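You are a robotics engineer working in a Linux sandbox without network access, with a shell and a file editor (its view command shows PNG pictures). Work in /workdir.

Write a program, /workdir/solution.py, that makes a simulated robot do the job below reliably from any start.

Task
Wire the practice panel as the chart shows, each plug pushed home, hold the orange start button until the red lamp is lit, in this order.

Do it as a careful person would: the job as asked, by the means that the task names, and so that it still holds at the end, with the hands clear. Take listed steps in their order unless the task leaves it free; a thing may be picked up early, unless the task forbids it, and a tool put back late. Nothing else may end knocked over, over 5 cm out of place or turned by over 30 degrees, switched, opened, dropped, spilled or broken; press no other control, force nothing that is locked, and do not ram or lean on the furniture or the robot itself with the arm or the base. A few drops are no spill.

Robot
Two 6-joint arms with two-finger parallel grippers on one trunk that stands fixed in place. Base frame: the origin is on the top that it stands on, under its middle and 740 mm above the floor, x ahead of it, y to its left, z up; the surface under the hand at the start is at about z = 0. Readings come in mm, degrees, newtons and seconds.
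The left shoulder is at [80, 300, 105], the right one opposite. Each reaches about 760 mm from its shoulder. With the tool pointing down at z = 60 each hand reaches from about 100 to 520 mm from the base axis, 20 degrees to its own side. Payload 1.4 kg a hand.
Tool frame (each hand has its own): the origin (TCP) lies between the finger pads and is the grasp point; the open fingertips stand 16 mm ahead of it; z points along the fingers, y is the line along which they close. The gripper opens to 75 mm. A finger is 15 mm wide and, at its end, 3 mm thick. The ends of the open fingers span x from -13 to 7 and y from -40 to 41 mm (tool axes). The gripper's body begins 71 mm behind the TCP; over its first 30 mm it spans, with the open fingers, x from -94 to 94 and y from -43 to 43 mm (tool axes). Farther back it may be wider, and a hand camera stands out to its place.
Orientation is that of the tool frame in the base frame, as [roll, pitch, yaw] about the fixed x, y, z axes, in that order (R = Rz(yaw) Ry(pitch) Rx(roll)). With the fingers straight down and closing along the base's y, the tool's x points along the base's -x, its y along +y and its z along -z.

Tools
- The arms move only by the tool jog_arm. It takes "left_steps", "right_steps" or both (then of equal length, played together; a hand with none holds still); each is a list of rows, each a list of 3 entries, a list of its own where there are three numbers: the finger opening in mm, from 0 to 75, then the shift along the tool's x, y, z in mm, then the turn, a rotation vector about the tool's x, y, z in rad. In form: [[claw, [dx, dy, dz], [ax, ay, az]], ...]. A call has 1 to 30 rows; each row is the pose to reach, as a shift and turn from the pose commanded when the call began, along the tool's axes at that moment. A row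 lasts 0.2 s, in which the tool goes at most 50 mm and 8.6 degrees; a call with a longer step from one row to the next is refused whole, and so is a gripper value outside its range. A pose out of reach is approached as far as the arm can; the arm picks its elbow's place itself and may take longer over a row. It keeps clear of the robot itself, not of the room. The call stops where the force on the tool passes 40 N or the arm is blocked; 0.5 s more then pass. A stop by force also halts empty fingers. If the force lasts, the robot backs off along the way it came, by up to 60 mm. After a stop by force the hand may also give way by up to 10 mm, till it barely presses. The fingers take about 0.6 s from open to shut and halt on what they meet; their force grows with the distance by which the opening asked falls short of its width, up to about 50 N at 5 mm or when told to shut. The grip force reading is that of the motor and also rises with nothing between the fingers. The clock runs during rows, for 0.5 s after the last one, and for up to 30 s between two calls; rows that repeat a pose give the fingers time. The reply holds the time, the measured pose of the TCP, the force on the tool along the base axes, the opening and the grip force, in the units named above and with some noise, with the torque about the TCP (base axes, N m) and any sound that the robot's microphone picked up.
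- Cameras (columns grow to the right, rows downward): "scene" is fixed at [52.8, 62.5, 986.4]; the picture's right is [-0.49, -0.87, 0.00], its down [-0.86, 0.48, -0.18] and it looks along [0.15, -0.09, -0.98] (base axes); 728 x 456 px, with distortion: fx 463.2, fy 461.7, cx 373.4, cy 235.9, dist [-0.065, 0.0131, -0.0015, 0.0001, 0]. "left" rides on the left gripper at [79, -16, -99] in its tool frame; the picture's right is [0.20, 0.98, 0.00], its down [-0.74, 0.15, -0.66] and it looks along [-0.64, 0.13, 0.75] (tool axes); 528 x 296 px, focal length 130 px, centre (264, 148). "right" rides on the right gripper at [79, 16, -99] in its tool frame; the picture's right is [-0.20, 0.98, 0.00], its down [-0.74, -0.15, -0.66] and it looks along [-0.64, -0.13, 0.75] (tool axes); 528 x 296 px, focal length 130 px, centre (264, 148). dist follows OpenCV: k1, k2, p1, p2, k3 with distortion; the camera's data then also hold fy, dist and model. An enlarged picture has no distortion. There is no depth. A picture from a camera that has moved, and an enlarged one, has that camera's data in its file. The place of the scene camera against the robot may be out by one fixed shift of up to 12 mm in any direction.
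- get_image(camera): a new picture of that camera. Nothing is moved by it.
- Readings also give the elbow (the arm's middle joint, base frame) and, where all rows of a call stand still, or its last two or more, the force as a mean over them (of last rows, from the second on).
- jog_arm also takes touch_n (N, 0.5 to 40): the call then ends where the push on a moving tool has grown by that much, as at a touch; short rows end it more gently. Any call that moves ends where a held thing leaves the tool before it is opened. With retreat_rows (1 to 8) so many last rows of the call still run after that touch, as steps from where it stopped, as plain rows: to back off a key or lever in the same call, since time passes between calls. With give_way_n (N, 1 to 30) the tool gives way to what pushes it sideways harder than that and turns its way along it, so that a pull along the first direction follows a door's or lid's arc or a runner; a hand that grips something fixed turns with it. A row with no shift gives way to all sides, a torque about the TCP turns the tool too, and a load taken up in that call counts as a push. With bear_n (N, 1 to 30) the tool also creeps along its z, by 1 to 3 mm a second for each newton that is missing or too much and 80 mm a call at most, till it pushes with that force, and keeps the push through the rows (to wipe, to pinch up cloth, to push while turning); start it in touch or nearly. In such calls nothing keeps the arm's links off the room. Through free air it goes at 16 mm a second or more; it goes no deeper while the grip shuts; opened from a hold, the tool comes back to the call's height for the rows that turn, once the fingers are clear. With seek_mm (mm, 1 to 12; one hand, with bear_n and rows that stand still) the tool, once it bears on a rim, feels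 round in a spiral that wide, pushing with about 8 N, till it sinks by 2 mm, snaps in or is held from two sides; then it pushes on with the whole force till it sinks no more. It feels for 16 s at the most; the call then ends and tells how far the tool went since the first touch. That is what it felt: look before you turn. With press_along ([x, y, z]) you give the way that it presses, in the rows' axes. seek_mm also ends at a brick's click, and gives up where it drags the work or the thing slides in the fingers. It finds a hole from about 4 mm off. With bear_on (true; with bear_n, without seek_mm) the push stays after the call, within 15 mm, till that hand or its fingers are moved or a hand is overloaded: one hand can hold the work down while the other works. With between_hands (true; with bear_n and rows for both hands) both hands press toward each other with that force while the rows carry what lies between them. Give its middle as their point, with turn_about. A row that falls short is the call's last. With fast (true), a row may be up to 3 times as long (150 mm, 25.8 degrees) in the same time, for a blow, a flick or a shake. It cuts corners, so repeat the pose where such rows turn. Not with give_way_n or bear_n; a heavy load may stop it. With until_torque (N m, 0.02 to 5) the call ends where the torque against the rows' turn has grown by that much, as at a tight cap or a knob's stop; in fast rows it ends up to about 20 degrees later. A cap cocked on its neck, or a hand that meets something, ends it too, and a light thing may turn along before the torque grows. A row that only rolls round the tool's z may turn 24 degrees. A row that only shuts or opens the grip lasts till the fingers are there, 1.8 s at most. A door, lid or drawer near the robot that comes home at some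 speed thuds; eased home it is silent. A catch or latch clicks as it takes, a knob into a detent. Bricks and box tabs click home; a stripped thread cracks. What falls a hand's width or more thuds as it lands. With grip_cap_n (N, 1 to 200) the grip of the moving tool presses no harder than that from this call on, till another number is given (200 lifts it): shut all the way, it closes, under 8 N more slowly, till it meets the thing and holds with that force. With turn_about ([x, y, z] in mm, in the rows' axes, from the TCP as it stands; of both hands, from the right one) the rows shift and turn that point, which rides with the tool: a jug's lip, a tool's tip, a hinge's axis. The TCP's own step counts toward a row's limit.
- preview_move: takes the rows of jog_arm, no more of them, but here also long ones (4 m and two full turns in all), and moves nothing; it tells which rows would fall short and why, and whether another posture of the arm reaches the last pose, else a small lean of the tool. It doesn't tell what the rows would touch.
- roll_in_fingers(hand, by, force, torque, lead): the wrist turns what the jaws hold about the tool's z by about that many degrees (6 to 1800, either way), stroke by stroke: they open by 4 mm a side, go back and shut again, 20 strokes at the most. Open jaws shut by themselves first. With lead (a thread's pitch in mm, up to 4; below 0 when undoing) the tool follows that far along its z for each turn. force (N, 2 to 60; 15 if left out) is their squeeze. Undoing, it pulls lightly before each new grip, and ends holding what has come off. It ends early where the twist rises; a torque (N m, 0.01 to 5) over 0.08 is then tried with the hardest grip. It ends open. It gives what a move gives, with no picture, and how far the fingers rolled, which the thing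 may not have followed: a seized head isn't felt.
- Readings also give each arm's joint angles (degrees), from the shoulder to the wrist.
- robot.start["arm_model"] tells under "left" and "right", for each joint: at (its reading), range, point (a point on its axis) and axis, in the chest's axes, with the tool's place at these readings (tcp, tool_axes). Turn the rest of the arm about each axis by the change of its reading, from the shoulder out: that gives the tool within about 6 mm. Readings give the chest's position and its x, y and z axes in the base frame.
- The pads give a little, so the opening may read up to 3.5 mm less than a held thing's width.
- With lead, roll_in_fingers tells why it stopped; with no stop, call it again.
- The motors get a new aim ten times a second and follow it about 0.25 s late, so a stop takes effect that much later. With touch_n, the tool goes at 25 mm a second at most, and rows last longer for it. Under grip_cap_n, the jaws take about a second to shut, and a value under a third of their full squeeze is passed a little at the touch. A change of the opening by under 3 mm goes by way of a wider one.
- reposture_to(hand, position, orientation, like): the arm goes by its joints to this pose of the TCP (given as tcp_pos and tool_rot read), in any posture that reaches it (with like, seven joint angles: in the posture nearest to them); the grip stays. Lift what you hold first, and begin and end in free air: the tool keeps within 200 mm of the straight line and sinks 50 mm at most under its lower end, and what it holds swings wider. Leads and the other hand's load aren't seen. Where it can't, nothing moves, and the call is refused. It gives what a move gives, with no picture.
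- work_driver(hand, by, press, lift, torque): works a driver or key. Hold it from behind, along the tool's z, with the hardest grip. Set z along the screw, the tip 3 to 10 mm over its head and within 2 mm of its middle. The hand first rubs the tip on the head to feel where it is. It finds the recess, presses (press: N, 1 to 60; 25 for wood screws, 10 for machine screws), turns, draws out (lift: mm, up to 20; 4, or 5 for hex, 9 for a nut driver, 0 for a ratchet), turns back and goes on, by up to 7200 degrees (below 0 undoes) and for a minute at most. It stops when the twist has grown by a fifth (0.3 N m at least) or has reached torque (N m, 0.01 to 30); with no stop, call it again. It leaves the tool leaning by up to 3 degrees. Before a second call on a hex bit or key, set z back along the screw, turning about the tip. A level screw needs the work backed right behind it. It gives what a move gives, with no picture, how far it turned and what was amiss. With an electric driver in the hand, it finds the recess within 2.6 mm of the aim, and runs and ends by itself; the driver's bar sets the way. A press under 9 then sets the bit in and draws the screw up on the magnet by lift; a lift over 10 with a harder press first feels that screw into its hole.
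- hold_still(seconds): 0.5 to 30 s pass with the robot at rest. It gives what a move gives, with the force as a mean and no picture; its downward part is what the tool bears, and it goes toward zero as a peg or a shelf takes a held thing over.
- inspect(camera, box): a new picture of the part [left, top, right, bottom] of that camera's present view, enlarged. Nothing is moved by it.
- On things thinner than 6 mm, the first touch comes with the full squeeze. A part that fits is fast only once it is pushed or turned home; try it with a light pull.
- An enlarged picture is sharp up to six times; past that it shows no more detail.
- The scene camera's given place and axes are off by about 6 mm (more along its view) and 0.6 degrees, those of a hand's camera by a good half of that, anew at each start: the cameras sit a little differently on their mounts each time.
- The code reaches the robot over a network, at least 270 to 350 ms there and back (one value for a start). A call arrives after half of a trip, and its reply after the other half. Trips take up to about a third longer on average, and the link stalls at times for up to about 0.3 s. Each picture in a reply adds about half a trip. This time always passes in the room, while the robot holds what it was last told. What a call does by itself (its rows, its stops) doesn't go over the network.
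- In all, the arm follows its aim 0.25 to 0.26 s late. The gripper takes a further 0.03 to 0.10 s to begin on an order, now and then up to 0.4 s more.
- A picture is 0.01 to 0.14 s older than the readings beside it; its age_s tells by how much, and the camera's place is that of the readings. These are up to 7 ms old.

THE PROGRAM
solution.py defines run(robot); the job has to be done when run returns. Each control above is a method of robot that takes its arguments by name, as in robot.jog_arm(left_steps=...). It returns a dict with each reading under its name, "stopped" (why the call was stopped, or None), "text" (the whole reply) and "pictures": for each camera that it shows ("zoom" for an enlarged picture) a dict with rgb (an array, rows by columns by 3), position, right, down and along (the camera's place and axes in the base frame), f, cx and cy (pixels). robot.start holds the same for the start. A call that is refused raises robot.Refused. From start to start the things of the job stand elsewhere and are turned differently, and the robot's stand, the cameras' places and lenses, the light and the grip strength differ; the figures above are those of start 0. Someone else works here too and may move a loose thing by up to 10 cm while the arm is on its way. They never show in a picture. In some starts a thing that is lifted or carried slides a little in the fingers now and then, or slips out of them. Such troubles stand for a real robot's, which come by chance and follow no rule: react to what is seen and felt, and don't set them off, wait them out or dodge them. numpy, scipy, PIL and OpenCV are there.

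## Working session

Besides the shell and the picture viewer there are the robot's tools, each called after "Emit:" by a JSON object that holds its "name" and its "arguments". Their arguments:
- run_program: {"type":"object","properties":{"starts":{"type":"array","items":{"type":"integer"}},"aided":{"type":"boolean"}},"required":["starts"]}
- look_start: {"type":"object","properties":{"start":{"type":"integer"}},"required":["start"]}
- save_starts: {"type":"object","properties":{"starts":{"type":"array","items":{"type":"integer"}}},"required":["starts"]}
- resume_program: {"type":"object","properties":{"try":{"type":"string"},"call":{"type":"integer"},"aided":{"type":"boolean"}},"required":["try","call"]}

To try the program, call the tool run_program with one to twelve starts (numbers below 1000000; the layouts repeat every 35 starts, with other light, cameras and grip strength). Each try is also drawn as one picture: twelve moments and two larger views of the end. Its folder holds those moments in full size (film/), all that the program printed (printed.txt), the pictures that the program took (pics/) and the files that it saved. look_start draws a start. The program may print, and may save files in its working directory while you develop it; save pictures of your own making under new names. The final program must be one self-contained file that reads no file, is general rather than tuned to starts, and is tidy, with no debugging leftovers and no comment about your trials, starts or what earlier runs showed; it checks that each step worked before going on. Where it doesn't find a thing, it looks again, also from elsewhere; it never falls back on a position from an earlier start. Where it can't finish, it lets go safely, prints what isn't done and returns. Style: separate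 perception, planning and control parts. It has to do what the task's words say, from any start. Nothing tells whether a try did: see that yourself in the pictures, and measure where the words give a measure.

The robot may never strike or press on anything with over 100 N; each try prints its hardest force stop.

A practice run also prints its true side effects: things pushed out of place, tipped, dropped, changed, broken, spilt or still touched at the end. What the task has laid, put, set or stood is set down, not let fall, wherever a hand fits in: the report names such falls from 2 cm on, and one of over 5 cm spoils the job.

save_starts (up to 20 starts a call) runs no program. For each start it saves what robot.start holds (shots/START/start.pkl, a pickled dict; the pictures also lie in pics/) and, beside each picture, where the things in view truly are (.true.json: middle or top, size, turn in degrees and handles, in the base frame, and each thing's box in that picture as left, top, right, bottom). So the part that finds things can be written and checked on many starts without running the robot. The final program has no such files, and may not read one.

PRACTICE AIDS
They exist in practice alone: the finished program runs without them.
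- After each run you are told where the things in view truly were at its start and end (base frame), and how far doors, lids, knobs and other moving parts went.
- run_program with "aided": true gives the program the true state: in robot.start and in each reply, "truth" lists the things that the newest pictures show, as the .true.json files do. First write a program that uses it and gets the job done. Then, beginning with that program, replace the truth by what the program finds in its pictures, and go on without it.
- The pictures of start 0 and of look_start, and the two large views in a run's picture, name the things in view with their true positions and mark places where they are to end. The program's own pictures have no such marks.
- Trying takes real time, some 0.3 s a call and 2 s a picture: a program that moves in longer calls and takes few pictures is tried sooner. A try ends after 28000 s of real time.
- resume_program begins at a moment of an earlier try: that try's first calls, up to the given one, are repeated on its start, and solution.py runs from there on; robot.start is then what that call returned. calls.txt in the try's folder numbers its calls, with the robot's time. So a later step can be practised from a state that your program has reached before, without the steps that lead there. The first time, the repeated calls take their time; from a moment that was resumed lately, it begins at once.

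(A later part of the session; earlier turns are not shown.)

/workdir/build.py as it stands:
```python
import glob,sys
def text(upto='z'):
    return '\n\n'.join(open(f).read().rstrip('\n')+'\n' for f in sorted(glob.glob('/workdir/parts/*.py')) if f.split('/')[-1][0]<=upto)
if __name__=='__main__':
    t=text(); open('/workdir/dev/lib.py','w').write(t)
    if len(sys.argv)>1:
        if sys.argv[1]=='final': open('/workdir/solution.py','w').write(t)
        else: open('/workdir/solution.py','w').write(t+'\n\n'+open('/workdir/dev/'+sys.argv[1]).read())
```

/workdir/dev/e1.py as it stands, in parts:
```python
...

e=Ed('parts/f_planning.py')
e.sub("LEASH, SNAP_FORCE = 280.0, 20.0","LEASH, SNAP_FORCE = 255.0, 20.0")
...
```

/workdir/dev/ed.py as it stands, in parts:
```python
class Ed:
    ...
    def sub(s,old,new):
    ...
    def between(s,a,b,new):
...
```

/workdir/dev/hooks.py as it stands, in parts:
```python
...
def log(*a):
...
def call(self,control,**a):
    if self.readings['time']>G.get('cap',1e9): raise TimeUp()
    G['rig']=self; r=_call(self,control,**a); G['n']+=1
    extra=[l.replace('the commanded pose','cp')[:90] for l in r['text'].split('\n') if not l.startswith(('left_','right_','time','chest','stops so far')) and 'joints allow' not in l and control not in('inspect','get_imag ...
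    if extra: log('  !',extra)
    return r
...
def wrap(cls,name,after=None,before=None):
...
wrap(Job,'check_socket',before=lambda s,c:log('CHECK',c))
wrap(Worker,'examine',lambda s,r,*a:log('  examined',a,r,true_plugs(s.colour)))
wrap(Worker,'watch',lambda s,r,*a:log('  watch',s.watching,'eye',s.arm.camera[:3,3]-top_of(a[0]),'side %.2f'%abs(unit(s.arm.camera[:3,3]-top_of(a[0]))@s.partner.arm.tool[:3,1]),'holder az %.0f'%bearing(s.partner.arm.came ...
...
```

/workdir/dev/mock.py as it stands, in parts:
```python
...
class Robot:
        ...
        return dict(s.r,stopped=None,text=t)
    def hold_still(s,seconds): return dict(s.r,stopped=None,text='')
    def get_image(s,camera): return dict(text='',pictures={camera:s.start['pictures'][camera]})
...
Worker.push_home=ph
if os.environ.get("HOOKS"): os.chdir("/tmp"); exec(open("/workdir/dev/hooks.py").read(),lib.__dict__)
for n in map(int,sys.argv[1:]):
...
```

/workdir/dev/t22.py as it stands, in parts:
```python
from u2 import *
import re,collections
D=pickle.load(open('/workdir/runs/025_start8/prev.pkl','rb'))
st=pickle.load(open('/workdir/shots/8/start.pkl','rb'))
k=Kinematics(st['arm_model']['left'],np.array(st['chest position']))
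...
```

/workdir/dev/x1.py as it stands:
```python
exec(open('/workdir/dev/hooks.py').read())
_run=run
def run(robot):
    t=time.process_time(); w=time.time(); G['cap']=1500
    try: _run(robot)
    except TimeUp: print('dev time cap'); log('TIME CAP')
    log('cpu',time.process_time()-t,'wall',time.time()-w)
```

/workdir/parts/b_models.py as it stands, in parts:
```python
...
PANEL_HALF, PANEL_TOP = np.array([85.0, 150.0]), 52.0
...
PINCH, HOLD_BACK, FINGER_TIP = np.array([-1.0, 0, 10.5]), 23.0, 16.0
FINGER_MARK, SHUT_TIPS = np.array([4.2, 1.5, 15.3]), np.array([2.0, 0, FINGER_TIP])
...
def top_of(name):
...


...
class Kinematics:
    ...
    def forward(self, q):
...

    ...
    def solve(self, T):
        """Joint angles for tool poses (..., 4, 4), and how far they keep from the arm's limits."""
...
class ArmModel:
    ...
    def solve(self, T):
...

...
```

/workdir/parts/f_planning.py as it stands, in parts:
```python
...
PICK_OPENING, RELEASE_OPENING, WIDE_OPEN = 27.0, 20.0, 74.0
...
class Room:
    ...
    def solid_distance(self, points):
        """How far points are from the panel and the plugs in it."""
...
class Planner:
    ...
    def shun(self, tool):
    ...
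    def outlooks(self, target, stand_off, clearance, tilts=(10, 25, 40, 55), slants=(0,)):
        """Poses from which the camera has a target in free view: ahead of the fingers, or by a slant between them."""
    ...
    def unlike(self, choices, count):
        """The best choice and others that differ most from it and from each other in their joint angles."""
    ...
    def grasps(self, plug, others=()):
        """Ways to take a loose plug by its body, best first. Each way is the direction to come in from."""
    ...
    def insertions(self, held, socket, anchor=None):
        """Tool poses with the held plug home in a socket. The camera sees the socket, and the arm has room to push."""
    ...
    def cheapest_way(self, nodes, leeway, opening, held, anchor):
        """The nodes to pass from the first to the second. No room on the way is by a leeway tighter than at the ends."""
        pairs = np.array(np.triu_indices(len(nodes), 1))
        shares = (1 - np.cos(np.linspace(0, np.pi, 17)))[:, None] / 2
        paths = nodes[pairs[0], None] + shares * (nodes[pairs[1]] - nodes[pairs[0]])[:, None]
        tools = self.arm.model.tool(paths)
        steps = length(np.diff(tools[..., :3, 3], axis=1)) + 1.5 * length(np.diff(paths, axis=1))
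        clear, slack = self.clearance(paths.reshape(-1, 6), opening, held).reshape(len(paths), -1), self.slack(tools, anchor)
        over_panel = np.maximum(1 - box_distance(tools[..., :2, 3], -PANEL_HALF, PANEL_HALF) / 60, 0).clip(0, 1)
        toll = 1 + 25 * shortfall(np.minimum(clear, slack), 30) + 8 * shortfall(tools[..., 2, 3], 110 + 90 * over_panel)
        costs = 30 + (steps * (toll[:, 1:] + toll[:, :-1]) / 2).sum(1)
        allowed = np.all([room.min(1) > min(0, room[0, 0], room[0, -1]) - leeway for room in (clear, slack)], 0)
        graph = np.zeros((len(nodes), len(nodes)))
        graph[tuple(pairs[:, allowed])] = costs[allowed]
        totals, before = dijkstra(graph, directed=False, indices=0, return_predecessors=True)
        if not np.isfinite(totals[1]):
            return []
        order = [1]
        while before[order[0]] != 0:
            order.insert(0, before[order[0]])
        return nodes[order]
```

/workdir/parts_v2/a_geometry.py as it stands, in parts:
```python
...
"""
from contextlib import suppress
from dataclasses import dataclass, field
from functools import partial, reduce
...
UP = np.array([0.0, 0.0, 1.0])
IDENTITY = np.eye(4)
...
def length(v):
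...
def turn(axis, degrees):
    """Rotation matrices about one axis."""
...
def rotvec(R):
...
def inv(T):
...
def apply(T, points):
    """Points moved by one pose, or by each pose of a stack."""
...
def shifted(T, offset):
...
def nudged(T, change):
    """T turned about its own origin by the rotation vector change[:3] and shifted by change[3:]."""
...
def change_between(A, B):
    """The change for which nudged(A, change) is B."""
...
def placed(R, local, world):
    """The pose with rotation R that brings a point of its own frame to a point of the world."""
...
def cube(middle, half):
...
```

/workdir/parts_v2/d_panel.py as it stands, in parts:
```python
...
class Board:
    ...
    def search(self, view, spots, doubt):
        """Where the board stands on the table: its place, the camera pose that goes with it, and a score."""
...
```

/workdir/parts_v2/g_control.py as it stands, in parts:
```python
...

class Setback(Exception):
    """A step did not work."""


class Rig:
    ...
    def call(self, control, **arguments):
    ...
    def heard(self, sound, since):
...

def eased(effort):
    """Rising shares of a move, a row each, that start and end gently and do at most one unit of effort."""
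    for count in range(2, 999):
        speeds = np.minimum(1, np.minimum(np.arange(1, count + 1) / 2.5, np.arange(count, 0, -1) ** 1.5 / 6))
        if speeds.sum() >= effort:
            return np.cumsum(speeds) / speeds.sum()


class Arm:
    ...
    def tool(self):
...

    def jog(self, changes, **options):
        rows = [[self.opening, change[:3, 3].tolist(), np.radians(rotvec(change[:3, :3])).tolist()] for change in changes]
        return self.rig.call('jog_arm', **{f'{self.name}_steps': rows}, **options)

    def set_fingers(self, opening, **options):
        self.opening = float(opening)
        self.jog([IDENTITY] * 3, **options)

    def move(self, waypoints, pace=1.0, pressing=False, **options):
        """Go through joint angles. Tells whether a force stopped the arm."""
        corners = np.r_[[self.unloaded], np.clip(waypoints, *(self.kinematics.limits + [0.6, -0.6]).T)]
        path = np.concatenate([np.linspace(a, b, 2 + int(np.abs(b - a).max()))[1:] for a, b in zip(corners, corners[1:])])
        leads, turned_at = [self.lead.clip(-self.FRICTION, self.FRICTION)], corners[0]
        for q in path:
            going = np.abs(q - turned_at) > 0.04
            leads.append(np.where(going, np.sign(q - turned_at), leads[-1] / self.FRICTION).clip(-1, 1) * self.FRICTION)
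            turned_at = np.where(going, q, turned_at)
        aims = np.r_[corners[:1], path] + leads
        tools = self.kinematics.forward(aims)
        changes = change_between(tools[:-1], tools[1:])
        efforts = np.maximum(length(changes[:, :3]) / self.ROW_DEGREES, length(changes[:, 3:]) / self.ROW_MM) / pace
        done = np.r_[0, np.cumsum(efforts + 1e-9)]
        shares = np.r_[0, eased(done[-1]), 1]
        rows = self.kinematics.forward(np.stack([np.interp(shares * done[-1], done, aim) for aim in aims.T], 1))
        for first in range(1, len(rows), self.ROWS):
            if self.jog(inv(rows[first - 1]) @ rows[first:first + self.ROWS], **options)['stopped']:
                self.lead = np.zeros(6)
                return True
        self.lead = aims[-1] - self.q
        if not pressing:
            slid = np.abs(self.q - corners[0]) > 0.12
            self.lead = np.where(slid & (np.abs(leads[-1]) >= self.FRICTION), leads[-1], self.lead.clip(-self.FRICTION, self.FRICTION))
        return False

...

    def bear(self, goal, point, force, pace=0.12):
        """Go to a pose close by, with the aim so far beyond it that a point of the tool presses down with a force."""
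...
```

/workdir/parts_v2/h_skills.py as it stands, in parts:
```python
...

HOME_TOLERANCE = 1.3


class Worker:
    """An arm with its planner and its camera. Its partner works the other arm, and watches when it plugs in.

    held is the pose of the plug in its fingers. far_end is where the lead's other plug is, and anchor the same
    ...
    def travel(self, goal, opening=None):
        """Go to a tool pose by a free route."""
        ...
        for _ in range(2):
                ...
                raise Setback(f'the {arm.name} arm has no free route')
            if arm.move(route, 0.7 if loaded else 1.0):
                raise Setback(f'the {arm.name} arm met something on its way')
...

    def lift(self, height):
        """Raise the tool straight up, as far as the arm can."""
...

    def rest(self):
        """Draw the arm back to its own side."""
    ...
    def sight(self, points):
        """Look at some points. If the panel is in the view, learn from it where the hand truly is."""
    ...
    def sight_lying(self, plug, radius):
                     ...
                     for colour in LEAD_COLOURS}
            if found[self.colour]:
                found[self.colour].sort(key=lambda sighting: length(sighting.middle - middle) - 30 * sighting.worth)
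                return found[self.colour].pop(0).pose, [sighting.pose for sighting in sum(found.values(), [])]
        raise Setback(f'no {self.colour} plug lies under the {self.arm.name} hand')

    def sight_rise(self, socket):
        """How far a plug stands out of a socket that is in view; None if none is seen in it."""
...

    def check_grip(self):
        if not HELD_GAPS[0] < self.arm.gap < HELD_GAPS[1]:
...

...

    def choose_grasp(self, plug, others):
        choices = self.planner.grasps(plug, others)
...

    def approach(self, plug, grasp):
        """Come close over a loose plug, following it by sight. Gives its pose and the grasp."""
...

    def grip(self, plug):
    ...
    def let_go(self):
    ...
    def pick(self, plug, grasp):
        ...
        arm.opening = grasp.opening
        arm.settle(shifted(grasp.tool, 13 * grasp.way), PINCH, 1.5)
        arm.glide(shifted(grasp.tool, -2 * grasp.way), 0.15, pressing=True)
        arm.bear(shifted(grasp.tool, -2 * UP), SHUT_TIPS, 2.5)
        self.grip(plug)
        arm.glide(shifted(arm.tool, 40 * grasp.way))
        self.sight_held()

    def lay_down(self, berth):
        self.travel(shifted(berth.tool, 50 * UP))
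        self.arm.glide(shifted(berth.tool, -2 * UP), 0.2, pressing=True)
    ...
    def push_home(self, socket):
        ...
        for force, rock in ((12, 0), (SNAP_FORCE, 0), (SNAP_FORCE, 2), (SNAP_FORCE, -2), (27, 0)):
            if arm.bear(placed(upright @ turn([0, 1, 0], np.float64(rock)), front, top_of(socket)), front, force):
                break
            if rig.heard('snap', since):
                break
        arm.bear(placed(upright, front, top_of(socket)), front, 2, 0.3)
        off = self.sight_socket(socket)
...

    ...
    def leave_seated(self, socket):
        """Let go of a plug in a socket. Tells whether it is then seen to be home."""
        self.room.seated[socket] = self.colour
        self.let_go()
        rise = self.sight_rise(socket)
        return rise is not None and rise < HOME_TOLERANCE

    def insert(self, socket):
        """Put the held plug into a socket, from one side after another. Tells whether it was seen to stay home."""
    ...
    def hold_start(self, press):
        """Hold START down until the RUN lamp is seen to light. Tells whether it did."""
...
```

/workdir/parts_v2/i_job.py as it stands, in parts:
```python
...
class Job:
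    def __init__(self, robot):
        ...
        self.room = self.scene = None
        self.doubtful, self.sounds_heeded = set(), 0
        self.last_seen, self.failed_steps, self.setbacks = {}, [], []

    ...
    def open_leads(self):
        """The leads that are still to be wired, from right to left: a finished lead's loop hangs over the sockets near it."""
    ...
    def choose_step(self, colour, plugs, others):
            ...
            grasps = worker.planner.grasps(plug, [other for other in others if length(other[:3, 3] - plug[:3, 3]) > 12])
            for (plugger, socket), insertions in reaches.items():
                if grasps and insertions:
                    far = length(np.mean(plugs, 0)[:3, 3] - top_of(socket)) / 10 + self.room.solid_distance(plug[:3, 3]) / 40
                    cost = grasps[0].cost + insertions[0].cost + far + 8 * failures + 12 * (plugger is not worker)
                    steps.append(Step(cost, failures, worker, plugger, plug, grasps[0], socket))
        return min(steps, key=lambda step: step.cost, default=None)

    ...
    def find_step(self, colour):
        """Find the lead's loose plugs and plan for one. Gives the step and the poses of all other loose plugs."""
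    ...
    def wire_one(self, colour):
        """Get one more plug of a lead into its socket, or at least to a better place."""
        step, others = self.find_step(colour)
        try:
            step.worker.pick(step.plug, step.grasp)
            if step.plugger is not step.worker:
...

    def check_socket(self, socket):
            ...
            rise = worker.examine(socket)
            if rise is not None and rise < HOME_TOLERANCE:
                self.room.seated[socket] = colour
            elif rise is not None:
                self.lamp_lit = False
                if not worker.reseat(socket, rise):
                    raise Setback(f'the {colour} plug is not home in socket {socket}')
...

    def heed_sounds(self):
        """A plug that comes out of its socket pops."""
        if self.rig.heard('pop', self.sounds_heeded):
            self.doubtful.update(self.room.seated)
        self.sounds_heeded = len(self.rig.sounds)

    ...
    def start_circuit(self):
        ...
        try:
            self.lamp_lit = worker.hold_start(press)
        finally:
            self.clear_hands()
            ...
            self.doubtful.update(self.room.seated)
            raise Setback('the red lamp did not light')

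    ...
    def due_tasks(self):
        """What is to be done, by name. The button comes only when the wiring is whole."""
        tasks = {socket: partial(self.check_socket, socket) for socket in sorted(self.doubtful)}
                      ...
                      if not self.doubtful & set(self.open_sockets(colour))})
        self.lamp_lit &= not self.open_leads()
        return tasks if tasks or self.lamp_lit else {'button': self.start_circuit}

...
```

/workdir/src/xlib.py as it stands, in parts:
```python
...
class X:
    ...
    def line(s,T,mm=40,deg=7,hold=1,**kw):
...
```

```bash
cd /workdir && cat parts/c_pictures.py parts/d_panel.py; cat dev/ed.py dev/lg.sh; cat dev/u2.py
```

```text
# ======================================================================================================
# Perception: pictures, spots, edges and the fingers
# ======================================================================================================

CIRCLE = heading(np.arange(16) * 22.5)[:, :2]


def camera_pose(picture):
    return pose(nearest_rotation([picture[key] for key in ('right', 'down', 'along')]), picture['position'])


class View:
    """A picture as a pinhole camera. Its pose (axes: right, down, along) is in doubt by (degrees, mm).

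    located tells whether the pose has been corrected by the panel in the picture."""

    def __init__(self, picture, camera, doubt):
        self.rgb = np.ascontiguousarray(picture['rgb'], np.uint8)
        self.f = float(picture['f'])
        self.centre = np.array([picture['cx'], picture['cy']], float) - 0.5
        self.size = np.array(self.rgb.shape[1::-1])
        self.pose, self.doubt, self.located = camera, np.repeat(doubt, 3), False
        if 'dist' in picture:
            bent, straight = (np.array([[self.f, 0, self.centre[0]], [0, fy, self.centre[1]], [0, 0, 1]])
                              for fy in (picture['fy'], self.f))
            self.rgb = cv2.undistort(self.rgb, bent, np.array(picture['dist']), None, straight)

    @property
    def eye(self):
        return self.pose[:3, 3]

    def project(self, points, camera=None):
        camera = self.pose if camera is None else camera
        p = (np.asarray(points, float) - camera[:3, 3]) @ camera[:3, :3]
        return self.f * p[..., :2] / np.maximum(p[..., 2:], 1e-3) + self.centre

    def rays(self, pixels):
        xy = (np.asarray(pixels, float) - self.centre) / self.f
        return unit(np.concatenate([xy, np.ones_like(xy[..., :1])], -1)) @ self.pose[:3, :3].T

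    def on_level(self, pixels, z):
        rays = self.rays(pixels)
        return self.eye + rays * ((z - self.eye[2]) / np.minimum(rays[..., 2], -1e-3))[..., None]

    def scale_at(self, point):
        """Pixels to the millimetre."""
        return self.f / max((point - self.eye) @ self.pose[:3, 2], 20)

    def shows(self, pixels, border=1):
        return ((pixels >= border) & (pixels <= self.size - 1 - border)).all(-1)

    def sample(self, pixels, image=None):
        image = self.rgb if image is None else image
        flat = np.clip(np.asarray(pixels, np.float32).reshape(-1, 2), -9, 9999)
        grid = np.resize(flat, (len(flat) // 1024 + 1, 1024, 2))
        values = cv2.remap(image, grid, None, cv2.INTER_LINEAR, borderMode=cv2.BORDER_REPLICATE)
        return values.reshape(-1, *image.shape[2:])[:len(flat)].reshape(np.shape(pixels)[:-1] + image.shape[2:])

    def mask(self, points):
        """The pixels that the convex hull of the points covers."""
        covered = np.zeros(self.rgb.shape[:2], np.uint8)
        pairs = (points[:, None] + np.linspace(0, 1, 9)[:, None, None, None] * (points - points[:, None])).reshape(-1, 3)
        pairs = pairs[(pairs - self.eye) @ self.pose[:3, 2] > 10]
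        if len(pairs):
            cv2.fillConvexPoly(covered, cv2.convexHull(np.clip(self.project(pairs), -2e4, 2e4).astype(np.int32)), 1)
        return covered > 0


def colour_name(rgb, white):
    r, g, b = np.asarray(rgb, float) / np.maximum(white, 1)
    top, low = max(r, g, b), min(r, g, b)
    if top - low < 0.14 or top - low < 0.3 * top:
        return 'dark' if top < 0.75 else 'white'
    hue = np.degrees(np.arctan2(np.sqrt(3) * (g - b), 2 * r - g - b)) % 360
    names = [(13, 'red'), (37, 'orange'), (75, 'yellow'), (175, 'green'), (207, 'cyan'), (290, 'blue'), (361, 'red')]
    return next(name for limit, name in names if hue < limit)


@dataclass
class Spots:
    pixels: np.ndarray
    radii: np.ndarray
    colours: np.ndarray


def find_spots(view):
    """Compact dark or coloured spots on a white ground."""
    grey = view.rgb.min(2)
    found = []
    for level in range(36, 215, 16):
        for contour in cv2.findContours((grey < level).astype(np.uint8), cv2.RETR_LIST, cv2.CHAIN_APPROX_NONE)[0]:
            if not 6 <= len(contour) <= 900 or cv2.contourArea(contour, True) > 0:
                continue
            x, y, w, h = cv2.boundingRect(contour)
            if x == 0 or y == 0 or x + w >= view.size[0] or y + h >= view.size[1] or min(w, h) < 2:
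                continue
            m = cv2.moments(cv2.drawContours(np.zeros((h, w), np.uint8), [contour - [x, y]], 0, 1, -1), True)
            spread = np.array([[m['mu20'], m['mu11']], [m['mu11'], m['mu02']]]) / m['m00'] + np.eye(2) / 12
            values, axes = np.linalg.eigh(spread)
            radii = 2 * np.sqrt(values)
            if m['m00'] < 0.9 * np.pi * radii.prod() or radii[1] > 6 * radii[0]:
                continue
            middle = np.array([x + m['m10'] / m['m00'], y + m['m01'] / m['m00']])
            outside = view.sample(middle + (CIRCLE * (1.3 * radii + 1.5)) @ axes.T).astype(float)
            inside = np.median(view.sample(middle + (CIRCLE * 0.62 * radii) @ axes.T), 0)
            white = np.median(outside[np.argsort(outside.min(1))[len(CIRCLE) // 3:]], 0)
            if white.min() >= 0.78 * white.max() and inside.min() <= 0.72 * white.min():
                off_level = abs(level - (inside.min() + white.min()) / 2)
                found.append((off_level, middle, np.sqrt(radii.prod()), colour_name(inside, white)))
    spots = [(np.full(2, -999.0), 1.0, 'none')]
    for _, middle, radius, name in sorted(found, key=lambda spot: spot[0]):
        if all(np.hypot(*(middle - other)) > 0.7 * min(radius, r) + 0.5 or max(radius, r) > 1.8 * min(radius, r)
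               for other, r, _ in spots):
            spots.append((middle, radius, name))
    return Spots(*map(np.array, zip(*spots)))


def profiles(view, image, pixels, normals, steps):
    along = np.stack([-normals[:, 1], normals[:, 0]], 1)
    lines = pixels[:, None] + steps[:, None] * normals[:, None]
    return sum(view.sample(lines + k * along[:, None], image) for k in (-0.7, 0, 0.7)) / 3


def steepest(rise, offsets):
    """The offset of each row's peak, near ones preferred, and its height (0 where there is none)."""
    best = (rise[:, 1:-1] * (1 - 0.4 * (offsets[1:-1] / offsets[-1]) ** 2)).argmax(1) + 1
    before, peak, after = (rise[np.arange(len(best)), best + k] for k in (-1, 0, 1))
    fraction = np.clip(0.5 * (after - before) / np.maximum(2 * peak - before - after, 1e-6), -1, 1)
    return offsets[best] + 0.5 * fraction, peak * ((peak >= before) & (peak >= after))


def find_edges(view, image, pixels, normals, reach):
    """Where the image rises most steeply along each normal within reach pixels, and by how much."""
    steps = np.arange(-reach - 1.5, reach + 1.75, 0.5)
    profile = profiles(view, image, pixels, normals, steps)
    offsets, heights = steepest(profile[:, 4:] - profile[:, :-4], steps[2:-2])
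    return pixels + offsets[:, None] * normals, heights * view.shows(pixels, 2)


def centre_edges(view, pixels, normals):
    """Edges moved to where the colour changes fastest, which does not favour the darker side."""
    steps = np.arange(-3, 3.25, 0.5)
    profile = profiles(view, view.rgb.astype(np.float32), pixels, normals, steps)
    mix = (profile * unit(profile[:, -1] - profile[:, 0])[:, None]).sum(-1)
    offsets, heights = steepest(mix[:, 4:] - mix[:, :-4], steps[2:-2])
    return pixels + (offsets * (heights > 0))[:, None] * normals


def find_fingertip(view, tip):
    """The pixel of a dark fingertip that is near the given point; None where it does not stand out."""
    end, root, beside = view.project([tip, tip + [0, np.sign(tip[1]), -10], tip + [0, 1, 0]])
    along = unit(end - root)
    steps = np.arange(-16, 10, 0.1)[:, None, None] * along + np.arange(-12, 12, 0.1)[:, None] * [along[1], -along[0]]
    pixels = end + length(beside - end) * steps
    patch = view.sample(pixels).max(2)
    dark, light = np.percentile(patch[:30], 8), np.median(patch)
    count, labels = cv2.connectedComponents((patch < (dark + light) / 2).astype(np.uint8))
    finger = labels == 1 + np.bincount(labels[0], minlength=count + 1)[1:].argmax()
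    widths = finger.sum(1) / 10
    last = np.flatnonzero(np.r_[9, widths[1:]] > 1.2)[-1]
    if light < 1.5 * dark + 10 or not 60 < last < len(widths) - 5 or not 2 < widths[last - 25] < 9:
        return None
    return pixels[last - 20:last][finger[last - 20:last]].mean(0)


def find_camera_seat(view, gap):
    """The camera's true pose from the open fingers, for a view posed in the tool's frame; or None."""
    tips = np.array([FINGER_MARK + [0, gap / 2, 0]] * 2) * [[1, 1, 1], [1, -1, 1]]
    pixels = [find_fingertip(view, tip) for tip in tips]
    if any(pixel is None for pixel in pixels):
        return None
    result = least_squares(lambda shift: (view.project(tips, shifted(view.pose, shift)) - pixels).ravel(), np.zeros(3))
    return shifted(view.pose, result.x) if length(result.fun) < 0.8 * view.scale_at(tips[0]) else None
# ======================================================================================================
# Perception: the panel and the chart
# ======================================================================================================


class Board:
    """A flat pattern of spots: their places in its own frame, radii and colours, and its face's normal."""

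    def __init__(self, points, radii, colours, normal):
        self.points, self.radii = np.array(points, float), np.array(radii, float)
        self.colours, self.normal = np.array(colours), normal

    def match(self, view, spots, place, camera, slack):
        """Parts and spots that agree in colour, size and place (slack in mm at the board), and a score."""
        points = apply(place, self.points)
        local = apply(inv(camera), points)
        seen = unit(np.c_[(spots.pixels - view.centre) / view.f, np.ones(len(spots.radii))])
        miss = length(unit(local)[:, None] - seen) * length(local)[:, None]
        slant = np.abs(unit(points - camera[:3, 3]) @ (place[:3, :3] @ self.normal))
        radii = self.radii * view.f / length(local) * np.sqrt((slant + 0.15) / np.maximum(unit(local)[:, 2], 0.1) ** 3)
        ratio = (spots.radii + 0.5) / (radii[:, None] + 0.5)
        miss[(self.colours[:, None] != spots.colours) | (ratio < 0.62) | (ratio > 1.45)] = np.inf
        nearest = miss.argmin(1)
        parts = np.flatnonzero((miss.min(1) < slack) & (miss.argmin(0)[nearest] == np.arange(len(points))))
        return parts, nearest[parts], float(np.sum(1 - 0.6 * miss[parts, nearest[parts]] / slack))

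    def fit_camera(self, view, spots, place, camera, doubt):
        """The camera pose that explains the spots best, near the view's own; and its score."""
        change = change_between(view.pose, camera)
        for slack in (15, 9):
            parts, hits, _ = self.match(view, spots, place, nudged(view.pose, change), slack)
            points, noise = apply(place, self.points[parts]), 0.3 + 0.04 * spots.radii[hits, None]

            def misfit(c):
                return np.r_[((view.project(points, nudged(view.pose, c)) - spots.pixels[hits]) / noise).ravel(), c / doubt]
            change = least_squares(misfit, change, loss='soft_l1', x_scale=doubt, max_nfev=25).x
        camera = nudged(view.pose, change)
        return camera, self.match(view, spots, place, camera, 6)[2]

    def search(self, view, spots, doubt):
        """Where the board stands on the table: its place, the camera pose that goes with it, and a score."""
        options = [(i, view.on_level(spots.pixels[j], self.points[i, 2]) * [1, 1, 0])
                   for i, j in zip(*np.nonzero(self.colours[:, None] == spots.colours)) if self.colours[i] != 'dark']
        places = []
        for n, (i, p) in enumerate(options):
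            for k, q in options[:n]:
                a, b = self.points[[i, k]] * [1, 1, 0]
                if length(b - a) > 40 and 0.82 < length(q - p) / length(b - a) < 1.2:
                    places.append(placed(turn(UP, bearing(q - p) - bearing(b - a)), (a + b) / 2, (p + q) / 2))
        places.sort(key=lambda place: -self.match(view, spots, place, view.pose, 15)[2])
        results = [(place, *self.fit_camera(view, spots, place, view.pose, doubt)) for place in places[:4]]
        return max(results, key=lambda result: result[2], default=(None, None, 0))

    def locate_camera(self, view, spots):
        """The camera's true pose from the board at the origin, and a score."""
        distances = length(self.points - view.eye)
        drawn, seen = unit(self.points - view.eye), view.rays(spots.pixels)
        near = length(drawn[:, None] - seen) < (10 + view.doubt[3]) / distances[:, None] + 2.5 * np.radians(view.doubt[0])
        cameras = [nudged(view.pose, np.r_[np.degrees(np.cross(seen[j], drawn[i])), 0, 0, 0])
                   for i, j in zip(*np.nonzero(near & (self.colours[:, None] == spots.colours)))]
        cameras.sort(key=lambda camera: -self.match(view, spots, IDENTITY, camera, 15)[2])
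        results = [self.fit_camera(view, spots, IDENTITY, camera, view.doubt) for camera in cameras[:3]]
        return max(results, key=lambda result: result[1], default=(view.pose, 0))


PANEL = Board([(x, y, (foot + top) / 2) for x, y, _, foot, top, _ in ROUND_PARTS.values()],
              [part[2] for part in ROUND_PARTS.values()], [part[5] for part in ROUND_PARTS.values()], UP)
CHART = Board([on_chart(*part[:2]) for part in ROUND_PARTS.values()],
              [CHART_SCALE * part[2] for part in ROUND_PARTS.values()],
              [part[5] for part in ROUND_PARTS.values()], CHART_NORMAL)


def round_outline(name, eye):
    """The silhouette of a round part: points, outward directions, and which of them face the eye."""
    x, y, radius, foot, top, _ = ROUND_PARTS[name]
    out = heading(np.arange(28) * 360 / 28)
    near = out[:, :2] @ (eye[:2] - [x, y]) > radius
    return [x, y, 0] + radius * out + np.where(near, foot, top)[:, None] * UP, out, near


def square_outline(middle, half, count):
    out = np.repeat(heading(np.arange(4) * 90.0), count, 0)
    along = np.tile(np.linspace(-0.85, 0.85, count), 4)[:, None] * np.cross(UP, out)
    return middle + (out + along) * np.r_[half, 0], out


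def panel_outline(eye):
    """Points on the panel's level edges, and the directions in which they get lighter."""
    pieces = [round_outline(name, eye)[:2] for name in SOCKETS]
    for name in ('FUSE', 'RUN', 'READY'):
        points, out, near = round_outline(name, eye)
        pieces.append((points[near], out[near]))
    pieces.append(square_outline(top_of('SUPPLY'), [15, 15], 6))
    points, out = square_outline(PANEL_TOP * UP, PANEL_HALF, 16)
    return tuple(map(np.concatenate, zip(*pieces, (points, -out))))


def refine_on_panel(view, camera):
    """Sharpen a camera pose on the panel's edges. Gives the pose and how many edges agree with it."""
    image = np.log(view.rgb.min(2).astype(np.float32) + 20)
    change, agreeing = change_between(view.pose, camera), 0
    for reach in (2.5, 1.0):
        points, out = panel_outline(camera[:3, 3])
        seen = view.shows(view.project(points, camera), 3) & ((points - camera[:3, 3]) @ camera[:3, 2] > 15)
        if seen.sum() < 20:
            return camera, 0
        points, out = points[seen], out[seen]
        pixels = view.project(points, camera)
        normals = unit(view.project(points + 0.05 * np.cross(UP, out), camera) - pixels) @ [[0, -1], [1, 0]]
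        normals *= np.sign(((view.project(points + 0.05 * out, camera) - pixels) * normals).sum(1))[:, None]
        scale = view.f / np.median(length(points - camera[:3, 3]))
        edges, heights = find_edges(view, image, pixels, normals, np.ceil(1 + reach * scale))
        points, normals, edges = (a[heights > 0.15] for a in (points, normals, edges))
        if len(points) < 20:
            return camera, 0
        edges = centre_edges(view, edges, normals)

        def misfit(c):
            miss = ((view.project(points, nudged(view.pose, c)) - edges) * normals).sum(1)
            return np.r_[miss / (0.25 + 0.08 * scale), c / view.doubt]
        result = least_squares(misfit, change, loss='cauchy', x_scale=view.doubt, max_nfev=20)
        change, agreeing = result.x, int((np.abs(result.fun[:-6]) < 2).sum())
        camera = nudged(view.pose, change)
    return camera, agreeing


def find_panel(view):
    """The panel's place in the frame of the view's pose, or None."""
    place, _, score = PANEL.search(view, find_spots(view), view.doubt)
    return place if score >= 9 else None


def locate_on_panel(view):
    """Correct the view's pose by the panel in it. Tells whether enough of the panel was seen."""
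    camera, score = PANEL.locate_camera(view, find_spots(view))
    known = bool(view.doubt[0] < 2)
    starts = [camera] * (score >= (2 if known else 5)) + [view.pose] * (known and score < 5)
    camera, agreeing = max((refine_on_panel(view, start) for start in starts), key=lambda r: r[1], default=(None, 0))
    if agreeing >= 50 and (np.abs(change_between(view.pose, camera)) < 4 * view.doubt).all():
        view.pose, view.located = camera, True
    return view.located


def read_chart(view):
    """The chart's place and its wiring {colour: two sockets}; either is None where it was not made out."""
    place, camera, score = CHART.search(view, find_spots(view), np.repeat([3.0, 15.0], 3))
    if score < 5.5:
        return None, None
    ends = {}
    for name, (x, y) in SOCKETS.items():
        disc, paper = (view.project(apply(place, [on_chart(*xy) for xy in [x, y] + radius * CIRCLE]), camera)
                       for radius in (4.5, 12))
        around = view.sample(paper).astype(float)
        white = np.median(around[np.argsort(around.min(1))[len(CIRCLE) // 2:]], 0)
        readable = view.shows(disc).all() and white.min() > 0.75 * white.max()
        ends.setdefault(colour_name(np.median(view.sample(disc), 0), white) if readable else 'unseen', []).append(name)
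    ends.pop('dark', None)
    whole = sorted(ends) == sorted(LEAD_COLOURS) and all(len(pair) == 2 for pair in ends.values())
    sheet = view.pose @ inv(camera) @ place
    middle = apply(sheet, on_chart(0, 0)) * [1, 1, 0]
    return placed(turn(UP, bearing(sheet[:3, 1]) - 90), on_chart(0, 0) * [1, 1, 0], middle), ends if whole else None


def lamp_glow(view):
    """How bright the RUN lamp is against the panel around it, in red, green and blue."""
    lens = top_of('RUN') + np.concatenate([radius * heading(np.arange(12) * 30.0) for radius in (3, 6, 9)])
    around = top_of('RUN') * [1, 1, 0] + PANEL_TOP * UP + 21 * heading(np.arange(24) * 15.0)
    return np.median(view.sample(view.project(lens)), 0) / np.percentile(view.sample(view.project(around)), 70, axis=0)


def is_lit(glow, unlit):
    """A lit lamp outshines the panel, so that it looks much brighter red, or white."""
    return glow[0] > 1.4 * unlit[0] or (glow[0] > unlit[0] and (glow[1:] > unlit[1:] + 0.35).all())
class Ed:
    def __init__(s,p): s.path='/workdir/'+p; s.s=open(s.path).read()
    def sub(s,old,new):
        assert s.s.count(old)==1,(s.s.count(old),old); s.s=s.s.replace(old,new); s.save(); return s
    def between(s,a,b,new):
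        assert s.s.count(a)==1,(s.s.count(a),a)
        i=s.s.index(a); j=s.s.index(b,i); s.s=s.s[:i]+new+s.s[j:]; s.save(); return s
    def save(s): open(s.path,'w').write(s.s)
#!/bin/bash
# lg.sh RUN [from to] : compact log
f=/workdir/runs/$1/log.txt
if [ -z "$2" ]; then grep -v -E "press:|socket off|  lying|  grip|  held|no panel pivot|snap|pivoted|CAL|  rise|watch True" $f | sed 's/ true \[\[.*->/ ->/; s/ True \[\[.*//' | awk '{k=($3=="!")?"!":$0; if(k=="!"&&p=="!"){c++} else {if(c)print "     (+"c" more !)"; c=0; print}; p=k}' | cut -c1-170
else awk -v a=$2 -v b=$3 '{n=substr($1,2)+0} n>=a&&n<=b' $f | awk '{k=($3=="!")?"!":$0; if(k=="!"&&p=="!"){c++} else {if(c)print "     (+"c" more !)"; c=0; print}; p=k}' | cut -c1-190; fi
import sys,time,json,pickle,glob,os
from lib import *
from util import load,truth,loadpic
np.set_printoptions(precision=1,suppress=True,linewidth=200)
def true_panel(s):
    t=truth(s%35)
    b=np.array([x for x in t if x['name']=='orange start button'][0]['centre']); l=[x for x in t if x['name']=='red run lamp'][0]
    R=turn(UP,np.float64(l['yaw']+90)); return pose(R,b*[1,1,0]-R@[48,-25,0])
def true_plugs(s,c,things=None):
    W=inv(true_panel(s)); out=[]
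    for t in (things or truth(s)):
        if t['name']==c+' plug':
            d=heading(t['yaw']-90.); out.append(W@frame(d,UP,np.array(t['centre'])+8*d))
    return out
def draw(view,plug,im,k=1,col=(255,0,255)):
    pts,nr,names=plug_outline(view,plug)
    for p in view.project(apply(plug,pts)): cv2.circle(im,tuple(np.round((p+0.5)*k-0.5).astype(int).tolist()),0 if k==1 else 1,col,-1)
def loadall(path):
    out=[]
    with open(path,'rb') as f:
        while True:
            try: out.append(pickle.load(f))
            except EOFError: return out
def rundir(p): return sorted(glob.glob('/workdir/runs/%s*'%p))[-1]
def views(p): return loadall(rundir(p)+'/views.pkl')
def mkview(d):
    v=View(dict(rgb=cv2.imdecode(d['rgb'],1),f=d['f'],cx=d['centre'][0]+.5,cy=d['centre'][1]+.5),d['pose'].copy(),(1,1)); v.doubt=d['doubt'].copy(); return v
def sheet(ims,cols,labels=None,flip=True,W=None,name='v.png'):
    W=W or min(528,1500//cols); H=W*296//528; out=[]
    for i,im in enumerate(ims):
        if flip and im.shape[1]<600: im=im[::-1,::-1]
        s=min(W/im.shape[1],H/im.shape[0]); im=cv2.resize(im,None,fx=s,fy=s,interpolation=cv2.INTER_AREA if s<1 else cv2.INTER_CUBIC)
        o=np.zeros((H,W,3),np.uint8); o[:min(H,im.shape[0]),:min(W,im.shape[1])]=im[:H,:W]
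        if labels: cv2.putText(o,str(labels[i]),(3,14),0,0.45,(255,0,255),1)
        out.append(o)
    while len(out)%cols: out.append(out[0]*0)
    cv2.imwrite('/workdir/dev/'+name,np.vstack([np.hstack(out[i:i+cols]) for i in range(0,len(out),cols)])[:,:,::-1])
class Dummy:
    class Refused(Exception): pass
def set_q(arm,q):
    T=arm.kinematics.forward(np.asarray(q,float)); r=arm.rig.readings
    r[arm.name+'_tcp_pos']=T[:3,3]; r[arm.name+'_tool_rot']=Rotation.from_matrix(T[:3,:3]).as_euler('xyz',degrees=True)
def fill_job(job,d,start):
    job.rig.start=start
    job.__dict__.update({k:v for k,v in d.items() if k not in('workers','room','scene','W')})
    job.room=Room(**{k:v for k,v in d['room'].items()}); job.scene=View(start['pictures']['scene'],d['scene'],SCENE_DOUBT)
    left,right=(Arm(job.rig,n,IDENTITY) for n in SIDES)
    job.workers=[Worker(job.room,left,right),Worker(job.room,right,left)]
    for w,p,(wd,md,lead,op) in zip(job.workers,job.workers[::-1],d['workers']):
        w.partner=p; w.__dict__.update(wd); w.arm.model.__dict__.update({k:v for k,v in md.items() if k!='kinematics'}); w.arm.lead,w.arm.opening=lead,op
def restore(run,n):
    """job as at the last snapshot before call n, arms at their last viewed q"""
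    s=int(rundir(run).split('start')[1])%35
    robot=Dummy(); robot.start=pickle.load(open(f'/workdir/shots/{s}/start.pkl','rb'))
    n0,d=[x for x in loadall(rundir(run)+'/states.pkl') if x[0]<=n][-1]
    job=Job(robot); fill_job(job,d,robot.start)
    for w in job.workers: set_q(w.arm,w.arm.model.solve(w.planner.rests()[0].tool)[0])
    for v in views(run):
        if n0<v['n']<=n and 'arm' in v:
            w=job.workers[v['arm']=='right']; set_q(w.arm,v['q']); w.held=v['held']; w.colour=v['colour']
    return job
```

```bash
cd /workdir && grep -h "far as" -r runs/024_start23/ --include=*.txt | grep -v "^\[" | head -5 | cut -c1-600; ls runs/024_start23; grep -h -m3 "far as" runs/*/printed.txt | cut -c1-400 | head; sed -n 1,12p runs/024_start23/calls.txt | cut -c1-200; cat dev/e1.py | head -5
```

```text
calls.txt
film
film.png
log.txt
pics
printed.txt
solution.py
states.pkl
views.pkl
left hand out of reach, approached as far as the arm can: row 1 (row 1: joint 4 at its end (1 is at the shoulder); short by 4.0 mm and 0.0 degrees)
   ! None ["left hand out of reach, approached as far as the arm can: row 2 (row 2: the arm would meet the robot's body; short by 9.0 mm and 2.0 degrees)"]
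   ! None ["left hand out of reach, approached as far as the arm can: row 1 (row 1: the arm would meet the robot's body; short by 8.0 mm and 2.0 degrees)"]
   ! None ["left hand out of reach, approached as far as the arm can: row 1 (row 1: the arm would meet the robot's body; short by 7.0 mm and 2.0 degrees)"]
   ! None ['left hand out of reach, approached as far as the arm can: row 3 (row 3: joint 3 at its end (1 is at the shoulder); short by 2.0 mm and 6.0 degrees)']
   ! None ['left hand out of reach, approached as far as the arm can: row 3 (row 3: joint 3 at its end (1 is at the shoulder); short by 6.0 mm and 4.0 degrees)']
   ! None ['left hand out of reach, approached as far as the arm can: row 4 (row 4: joint 3 at its end (1 is at the shoulder); short by 4.0 mm and 1.0 degrees)']
[220 459s]   ! ['left hand out of reach, approached as far as the arm can: row 1 (row 1']
[294 617s]   ! ['left hand out of reach, approached as far as the arm can: row 12 (row ']
[806 1649s]   ! ['left hand out of reach, approached as far as the arm can: row 6 (row 6']
1 0.2 s get_image
2 5.2 s jog_arm
3 8.3 s jog_arm
4 8.7 s inspect
5 12.8 s jog_arm
6 13.2 s inspect
7 13.8 s inspect
8 18.3 s jog_arm
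9 18.8 s inspect
10 19.3 s inspect
11 26.9 s jog_arm
12 27.3 s inspect
from ed import Ed
e=Ed('parts/b_models.py')
e.sub("""        self.shoulder = chain[0]
""","""        self.shoulder = chain[0]
        self.nose = wrist + 72 * unit(np.cross(wrist - self.points[3], np.cross(UP, wrist - self.foot)))
```

```bash
cd /workdir && cat > dev/e2.py <<'EOF'
from ed import Ed
Ed('parts/f_planning.py').sub("""            order.insert(0, before[order[0]])
        return nodes[order]""","""            order.insert(0, before[order[0]])
        return order""")
Ed('parts/a_geometry.py').sub("from contextlib import suppress\n","import re\nfrom contextlib import suppress\n")
e=Ed('parts/g_control.py')
e.sub('''

class Setback(Exception):''','''
MET, SHORT = 'met something', 'fell short'


class Setback(Exception):''')
e.between("    def jog(self, changes, **options):","    def set_fingers",'''    def steps(self, changes):
        return {f'{self.name}_steps': [[self.opening, change[:3, 3].tolist(), np.radians(rotvec(change[:3, :3])).tolist()]
                                       for change in changes]}

    def can_follow(self, waypoints):
        """Whether the robot itself expects to get through some joint angles."""
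        corners = np.r_[[self.q], waypoints]
        done = np.r_[0, np.cumsum(length(np.diff(corners, axis=0)) + 10)]
        tools = self.kinematics.forward(interpolate(np.linspace(0, done[-1], self.ROWS), done, corners))
        return 'fall short' not in self.rig.call('preview_move', **self.steps(inv(tools[0]) @ tools[1:]))['text']

''')
e.sub("        self.jog([IDENTITY] * 3, **options)","        self.rig.call('jog_arm', **self.steps([IDENTITY] * 3), **options)")
e.sub('''def eased(effort):''','''def interpolate(places, known, rows):
    return np.stack([np.interp(places, known, column) for column in rows.T], 1)


def eased(effort):''')
e.between("    def move(self, waypoints","    def bear(",'''    def move(self, waypoints, pace=1.0, pressing=False):
        """Go through joint angles. Gives what hindered the arm, if anything did."""
        corners = np.r_[[self.unloaded], np.clip(waypoints, *(self.kinematics.limits + [0.6, -0.6]).T)]
        path = np.concatenate([np.linspace(a, b, 2 + int(np.abs(b - a).max()))[1:] for a, b in zip(corners, corners[1:])])
        leads, turned_at = [self.lead.clip(-self.FRICTION, self.FRICTION)], corners[0]
        for q in path:
            going = np.abs(q - turned_at) > 0.04
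            leads.append(np.where(going, np.sign(q - turned_at), leads[-1] / self.FRICTION).clip(-1, 1) * self.FRICTION)
            turned_at = np.where(going, q, turned_at)
        aims = np.r_[corners[:1], path] + leads
        tools = self.kinematics.forward(aims)
        changes = change_between(tools[:-1], tools[1:])
        efforts = np.maximum(length(changes[:, :3]) / self.ROW_DEGREES, length(changes[:, 3:]) / self.ROW_MM) / pace
        done = np.r_[0, np.cumsum(efforts + 1e-9)]
        hindrance, aim = self.play(interpolate(np.r_[0, eased(done[-1]), 1] * done[-1], done, aims))
        self.lead = aim - self.q
        if not pressing:
            slid = (np.abs(self.q - corners[0]) > 0.12) & (np.abs(leads[-1]) >= self.FRICTION) & (hindrance is None)
            self.lead = np.where(slid, leads[-1], self.lead.clip(-self.FRICTION, self.FRICTION))
        return hindrance

    def play(self, aims):
        """Give the motors one aim after another. Gives what hindered that, and the aim that they are left with."""
        rows = self.kinematics.forward(aims)
        for first in range(1, len(rows), self.ROWS):
            reply = self.rig.call('jog_arm', **self.steps(inv(rows[first - 1]) @ rows[first:first + self.ROWS]))
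            short = re.search(r'as far as the arm can: row (\\d+)', reply['text'])
            if reply['stopped']:
                return MET, self.q
            if short:
                return SHORT, aims[first + int(short[1]) - 2:][:2].mean(0)
        return None, aims[-1]

    def glide(self, goal, pace=0.4, pressing=False):
        """Move the tool along a straight line. Gives what hindered it."""
        start = self.model.tool(self.unloaded)
        change = change_between(start, goal)
        shares = np.linspace(0, 1, 2 + int(length(change) / 8))[1:]
        q, margin = self.model.solve(np.array([nudged(start, share * change) for share in shares]))
        if margin[-1] < -2.5:
            raise Setback(f'the {self.name} arm cannot reach its goal')
        return self.move(q, pace, pressing)

    def settle(self, goal, point, tolerance):
        """Glide until a point of the tool is where the goal pose has it."""
        for _ in range(3):
            hindrance = self.glide(goal)
            miss = length(apply(self.tool, point) - apply(goal, point))
            if hindrance == MET or miss < tolerance:
                break
        if hindrance == MET or hindrance and miss > tolerance + 2:
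            raise Setback(f'the {self.name} hand {hindrance}')

''')
e=Ed('parts/h_skills.py')
e.between("            if arm.move(route, 0.7 if loaded else 1.0):","    def lift(",'''            hindrance = arm.move(route, 0.7 if loaded else 1.0)
            if hindrance == MET:
                break
            if length(arm.tool[:3, 3] - goal[:3, 3]) < 15:
                return
        self.planner.shun(goal)
        raise Setback(f'the {arm.name} arm {hindrance or SHORT} on its way')

''')
e.sub("""            if found[self.colour]:
                found[self.colour].sort(key=lambda sighting: length(sighting.middle - middle) - 30 * sighting.worth)
                return""","""            found[self.colour].sort(key=lambda sighting: length(sighting.middle - middle) - 30 * sighting.worth)
            if found[self.colour] and length(found[self.colour][0].middle - middle) < radius:
                return""")
e.between("    def choose_grasp(","    def approach(",'''    def can_take(self, grasp):
        over, down = self.arm.model.solve(np.array([shifted(grasp.tool, rise * grasp.way) for rise in (30, -4)]))[0]
        route = self.planner.route(over, PICK_OPENING)
        return route is not None and self.arm.can_follow([*route, down])

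    def choose_grasp(self, plug, others):
        """A good grasp near the hand's present pose that the robot agrees to."""
        for _ in range(6):
            choices = self.planner.grasps(plug, others)[:40]
            if not choices:
                break
            grasp = min(choices, key=lambda c: c.cost + length(change_between(self.arm.tool, c.tool)[:3]) / 30)
            if self.can_take(grasp):
                return grasp
            self.planner.shun(grasp.tool)
        raise Setback(f'the {self.arm.name} hand cannot take the {self.colour} plug where it lies')

''')
e.sub("""        arm.settle(shifted(grasp.tool, 13 * grasp.way), PINCH, 1.5)
        arm.glide(shifted(grasp.tool, -2 * grasp.way), 0.15, pressing=True)
        arm.bear(shifted(grasp.tool, -2 * UP), SHUT_TIPS, 2.5)
        self.grip(plug)
""","""        try:
            arm.settle(shifted(grasp.tool, 13 * grasp.way), PINCH, 1.5)
            arm.glide(shifted(grasp.tool, -2 * grasp.way), 0.15, pressing=True)
            arm.bear(shifted(grasp.tool, -2 * UP), SHUT_TIPS, 2.5)
            self.grip(plug)
        except Setback:
            self.planner.shun(grasp.tool)
            raise
""")
e.sub("""            if arm.bear(placed(upright @ turn([0, 1, 0], np.float64(rock)), front, top_of(socket)), front, force):
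                break
            if rig.heard('snap', since):
                break
""","""            hindrance = arm.bear(placed(upright @ turn([0, 1, 0], np.float64(rock)), front, top_of(socket)), front, force)
            if hindrance == MET or rig.heard('snap', since):
                break
""")
e.sub("""        self.room.seated[socket] = self.colour
        self.let_go()
""","""        self.room.seated[socket] = self.colour
        self.planner.shunned.clear()
        self.let_go()
""")
e.sub('''    def check_grip(self):''','''    def look_over(self, sockets):
        """Which of some sockets are not seen to have their plugs home, from a few places well clear of the leads."""
        unseen = set(sockets)
        choices = self.planner.outlooks(PANEL_TOP * UP + [-20, 0, 0], [190.0, 240.0], 70, (25, 40, 55))
        for choice in self.planner.unlike(choices, 2):
            with suppress(Setback):
                if unseen:
                    self.travel(choice.tool, WIDE_OPEN)
                    self.sight(cube(PANEL_TOP * UP, [115, 180, 0]))
                for socket in sorted(unseen):
                    self.colour = self.room.seated[socket]
                    unseen -= {socket} if is_home(self.sight_rise(socket)) else set()
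        return unseen

    def check_grip(self):''')
e.sub('''HOME_TOLERANCE = 1.3
''','''HOME_TOLERANCE = 1.3


def is_home(rise):
    return rise is not None and rise < HOME_TOLERANCE
''')
e.sub("""        rise = self.sight_rise(socket)
        return rise is not None and rise < HOME_TOLERANCE
""","""        return is_home(self.sight_rise(socket))
""")
e=Ed('parts/i_job.py')
e.sub("            if rise is not None and rise < HOME_TOLERANCE:","            if is_home(rise):")
e.sub('''    def heed_sounds(self):''','''    def look_over(self):
        """See that no lead has drawn a plug out of its socket meanwhile."""
        unseen = set(self.room.seated)
        for worker in self.workers:
            unseen = worker.look_over(unseen)
            worker.rest()
        self.doubtful.update(unseen)
        self.looked_over = True

    def heed_sounds(self):''')
e.sub("self.doubtful, self.sounds_heeded = set(), 0","self.doubtful, self.looked_over, self.sounds_heeded = set(), False, 0")
e.sub("""                self.lamp_lit = False
                if not worker.reseat""","""                self.lamp_lit = self.looked_over = False
                if not worker.reseat""")
e.sub("""        step, others = self.find_step(colour)
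        try:""","""        step, others = self.find_step(colour)
        self.lamp_lit = self.looked_over = False
        try:""")
e.sub("""        try:
            self.lamp_lit = worker.hold_start(press)""","""        self.looked_over = False
        try:
            self.lamp_lit = worker.hold_start(press)""")
e.sub("""            self.doubtful.update(self.room.seated)
            raise Setback('the red lamp did not light')""","""            raise Setback('the red lamp did not light')""")
e.sub("""        self.lamp_lit &= not self.open_leads()
        return tasks if tasks or self.lamp_lit else {'button': self.start_circuit}""","""        if not tasks and not self.looked_over:
            return {'look': self.look_over}
        return tasks if tasks or self.lamp_lit else {'button': self.start_circuit}""")
e.sub("The button comes only when the wiring is whole.","The wiring is looked over when it is whole, and again after the button.")
e.sub("""            for (plugger, socket), insertions in reaches.items():
                if grasps and insertions:
                    far = length(np.mean(plugs, 0)[:3, 3] - top_of(socket)) / 10 + self.room.solid_distance(plug[:3, 3]) / 40
                    cost = grasps[0].cost + insertions[0].cost + far + 8 * failures + 12 * (plugger is not worker)
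""","""            for (plugger, socket), insertions in reaches.items():
                if grasps and insertions:
                    far = length(np.mean(plugs, 0)[:3, 3] - top_of(socket)) / 10 + self.room.solid_distance(plug[:3, 3]) / 40
                    cost = grasps[0].cost + insertions[0].cost + far + 8 * failures + 12 * (plugger is not worker)
""")
EOF
cd dev && python e2.py && cd .. && python build.py && cd dev && python - <<'EOF'
s=open('mock.py').read()
s=s.replace("    def hold_still(s,seconds)","    def preview_move(s,**k): return dict(text='every row is in reach')\n    def hold_still(s,seconds)")
open('mock.py','w').write(s)
s=open('hooks.py').read()
s=s.replace("control not in('inspect','get_image','hold_still')]","control not in('inspect','get_image','hold_still') and 'every row' not in l]")
s=s.replace("[:90] for l","[:90+60*(control=='preview_move')] for l")
s=s.replace("wrap(Worker,'examine'","wrap(Worker,'look_over',lambda s,r,*a:log('LOOKED OVER',s.arm.name,'unseen',r))\nwrap(Worker,'examine'")
open('hooks.py','w').write(s)
EOF
time python mock.py 8 23 11
```

```text
start 8
Done: the panel is wired and the red lamp was lit.
   Gr74 p25@89,-127 [RUN X1 az-138 s0.9 d281 e29] Gr74 p25@89,-127 [START 14 az-128 s0.8 d281 e29] Br66 p25@42,-154 [RUN X2 az-108 s0.8 d295 e27] Yl66 p25@89,127 [FUSE 2 az138 s0.8 d345 e36] Yl66 p25@89,127 [START 13 az98 s0.8 d282 e29] Rl74 p25@28,154 [+24 V az148 s0.8 d345 e36] Rl74 p25@71,154 [FUSE 1 az-152 s0.9 d345 e26] Br66 p25@89,-127 [0 V az-168 s0.9 d296 e23] | calls 225 583s sim 23s
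start 23
Done: the panel is wired and the red lamp was lit.
   Gl74 p25@89,-127 [RUN X1 az-152 s0.9 d281 e26] Gl85 p31@88,-127 [START 14 az-113 s0.7 d330 e28] Bl66 p25@-72,-154 [RUN X2 az178 s0.8 d281 e29] Yl82 p28@-57,154 [FUSE 2 az-123 s0.8 d330 e28] Yl90 p36@-28,153 [START 13 az-73 s0.6 d388 e30] Rl74 p25@-28,154 [+24 V az-122 s0.8 d330 e28] Rl66 p25@-28,154 [FUSE 1 az-152 s0.9 d281 e26] Bl74 p25@-72,-154 [0 V az-162 s0.9 d405 e26] | calls 225 554s sim 23s
start 11
Done: the panel is wired and the red lamp was lit.
   Gr66 p25@14,-154 [RUN X1 az-148 s0.9 d281 e26] Gr85 p31@88,-127 [START 14 az-127 s0.8 d281 e29] Br74 p25@89,-127 [RUN X2 az-108 s0.8 d296 e27] Yl66 p25@-14,154 [FUSE 2 az138 s0.8 d281 e26] Yl66 p25@89,127 [START 13 az98 s0.8 d281 e29] Rl66 p25@28,154 [+24 V az148 s0.8 d345 e36] Rl66 p25@89,50 [FUSE 1 az-152 s0.9 d345 e26] Br74 p25@89,-127 [0 V az-168 s0.9 d296 e25] | calls 225 597s sim 26s
real	1m12.399s
user	1m10.046s
sys	0m2.344s
```

```bash
cd /workdir && sed -i "s/G\['cap'\]=1500/G['cap']=1700/" dev/x1.py && python build.py x1.py
```

```text
(no output)
```

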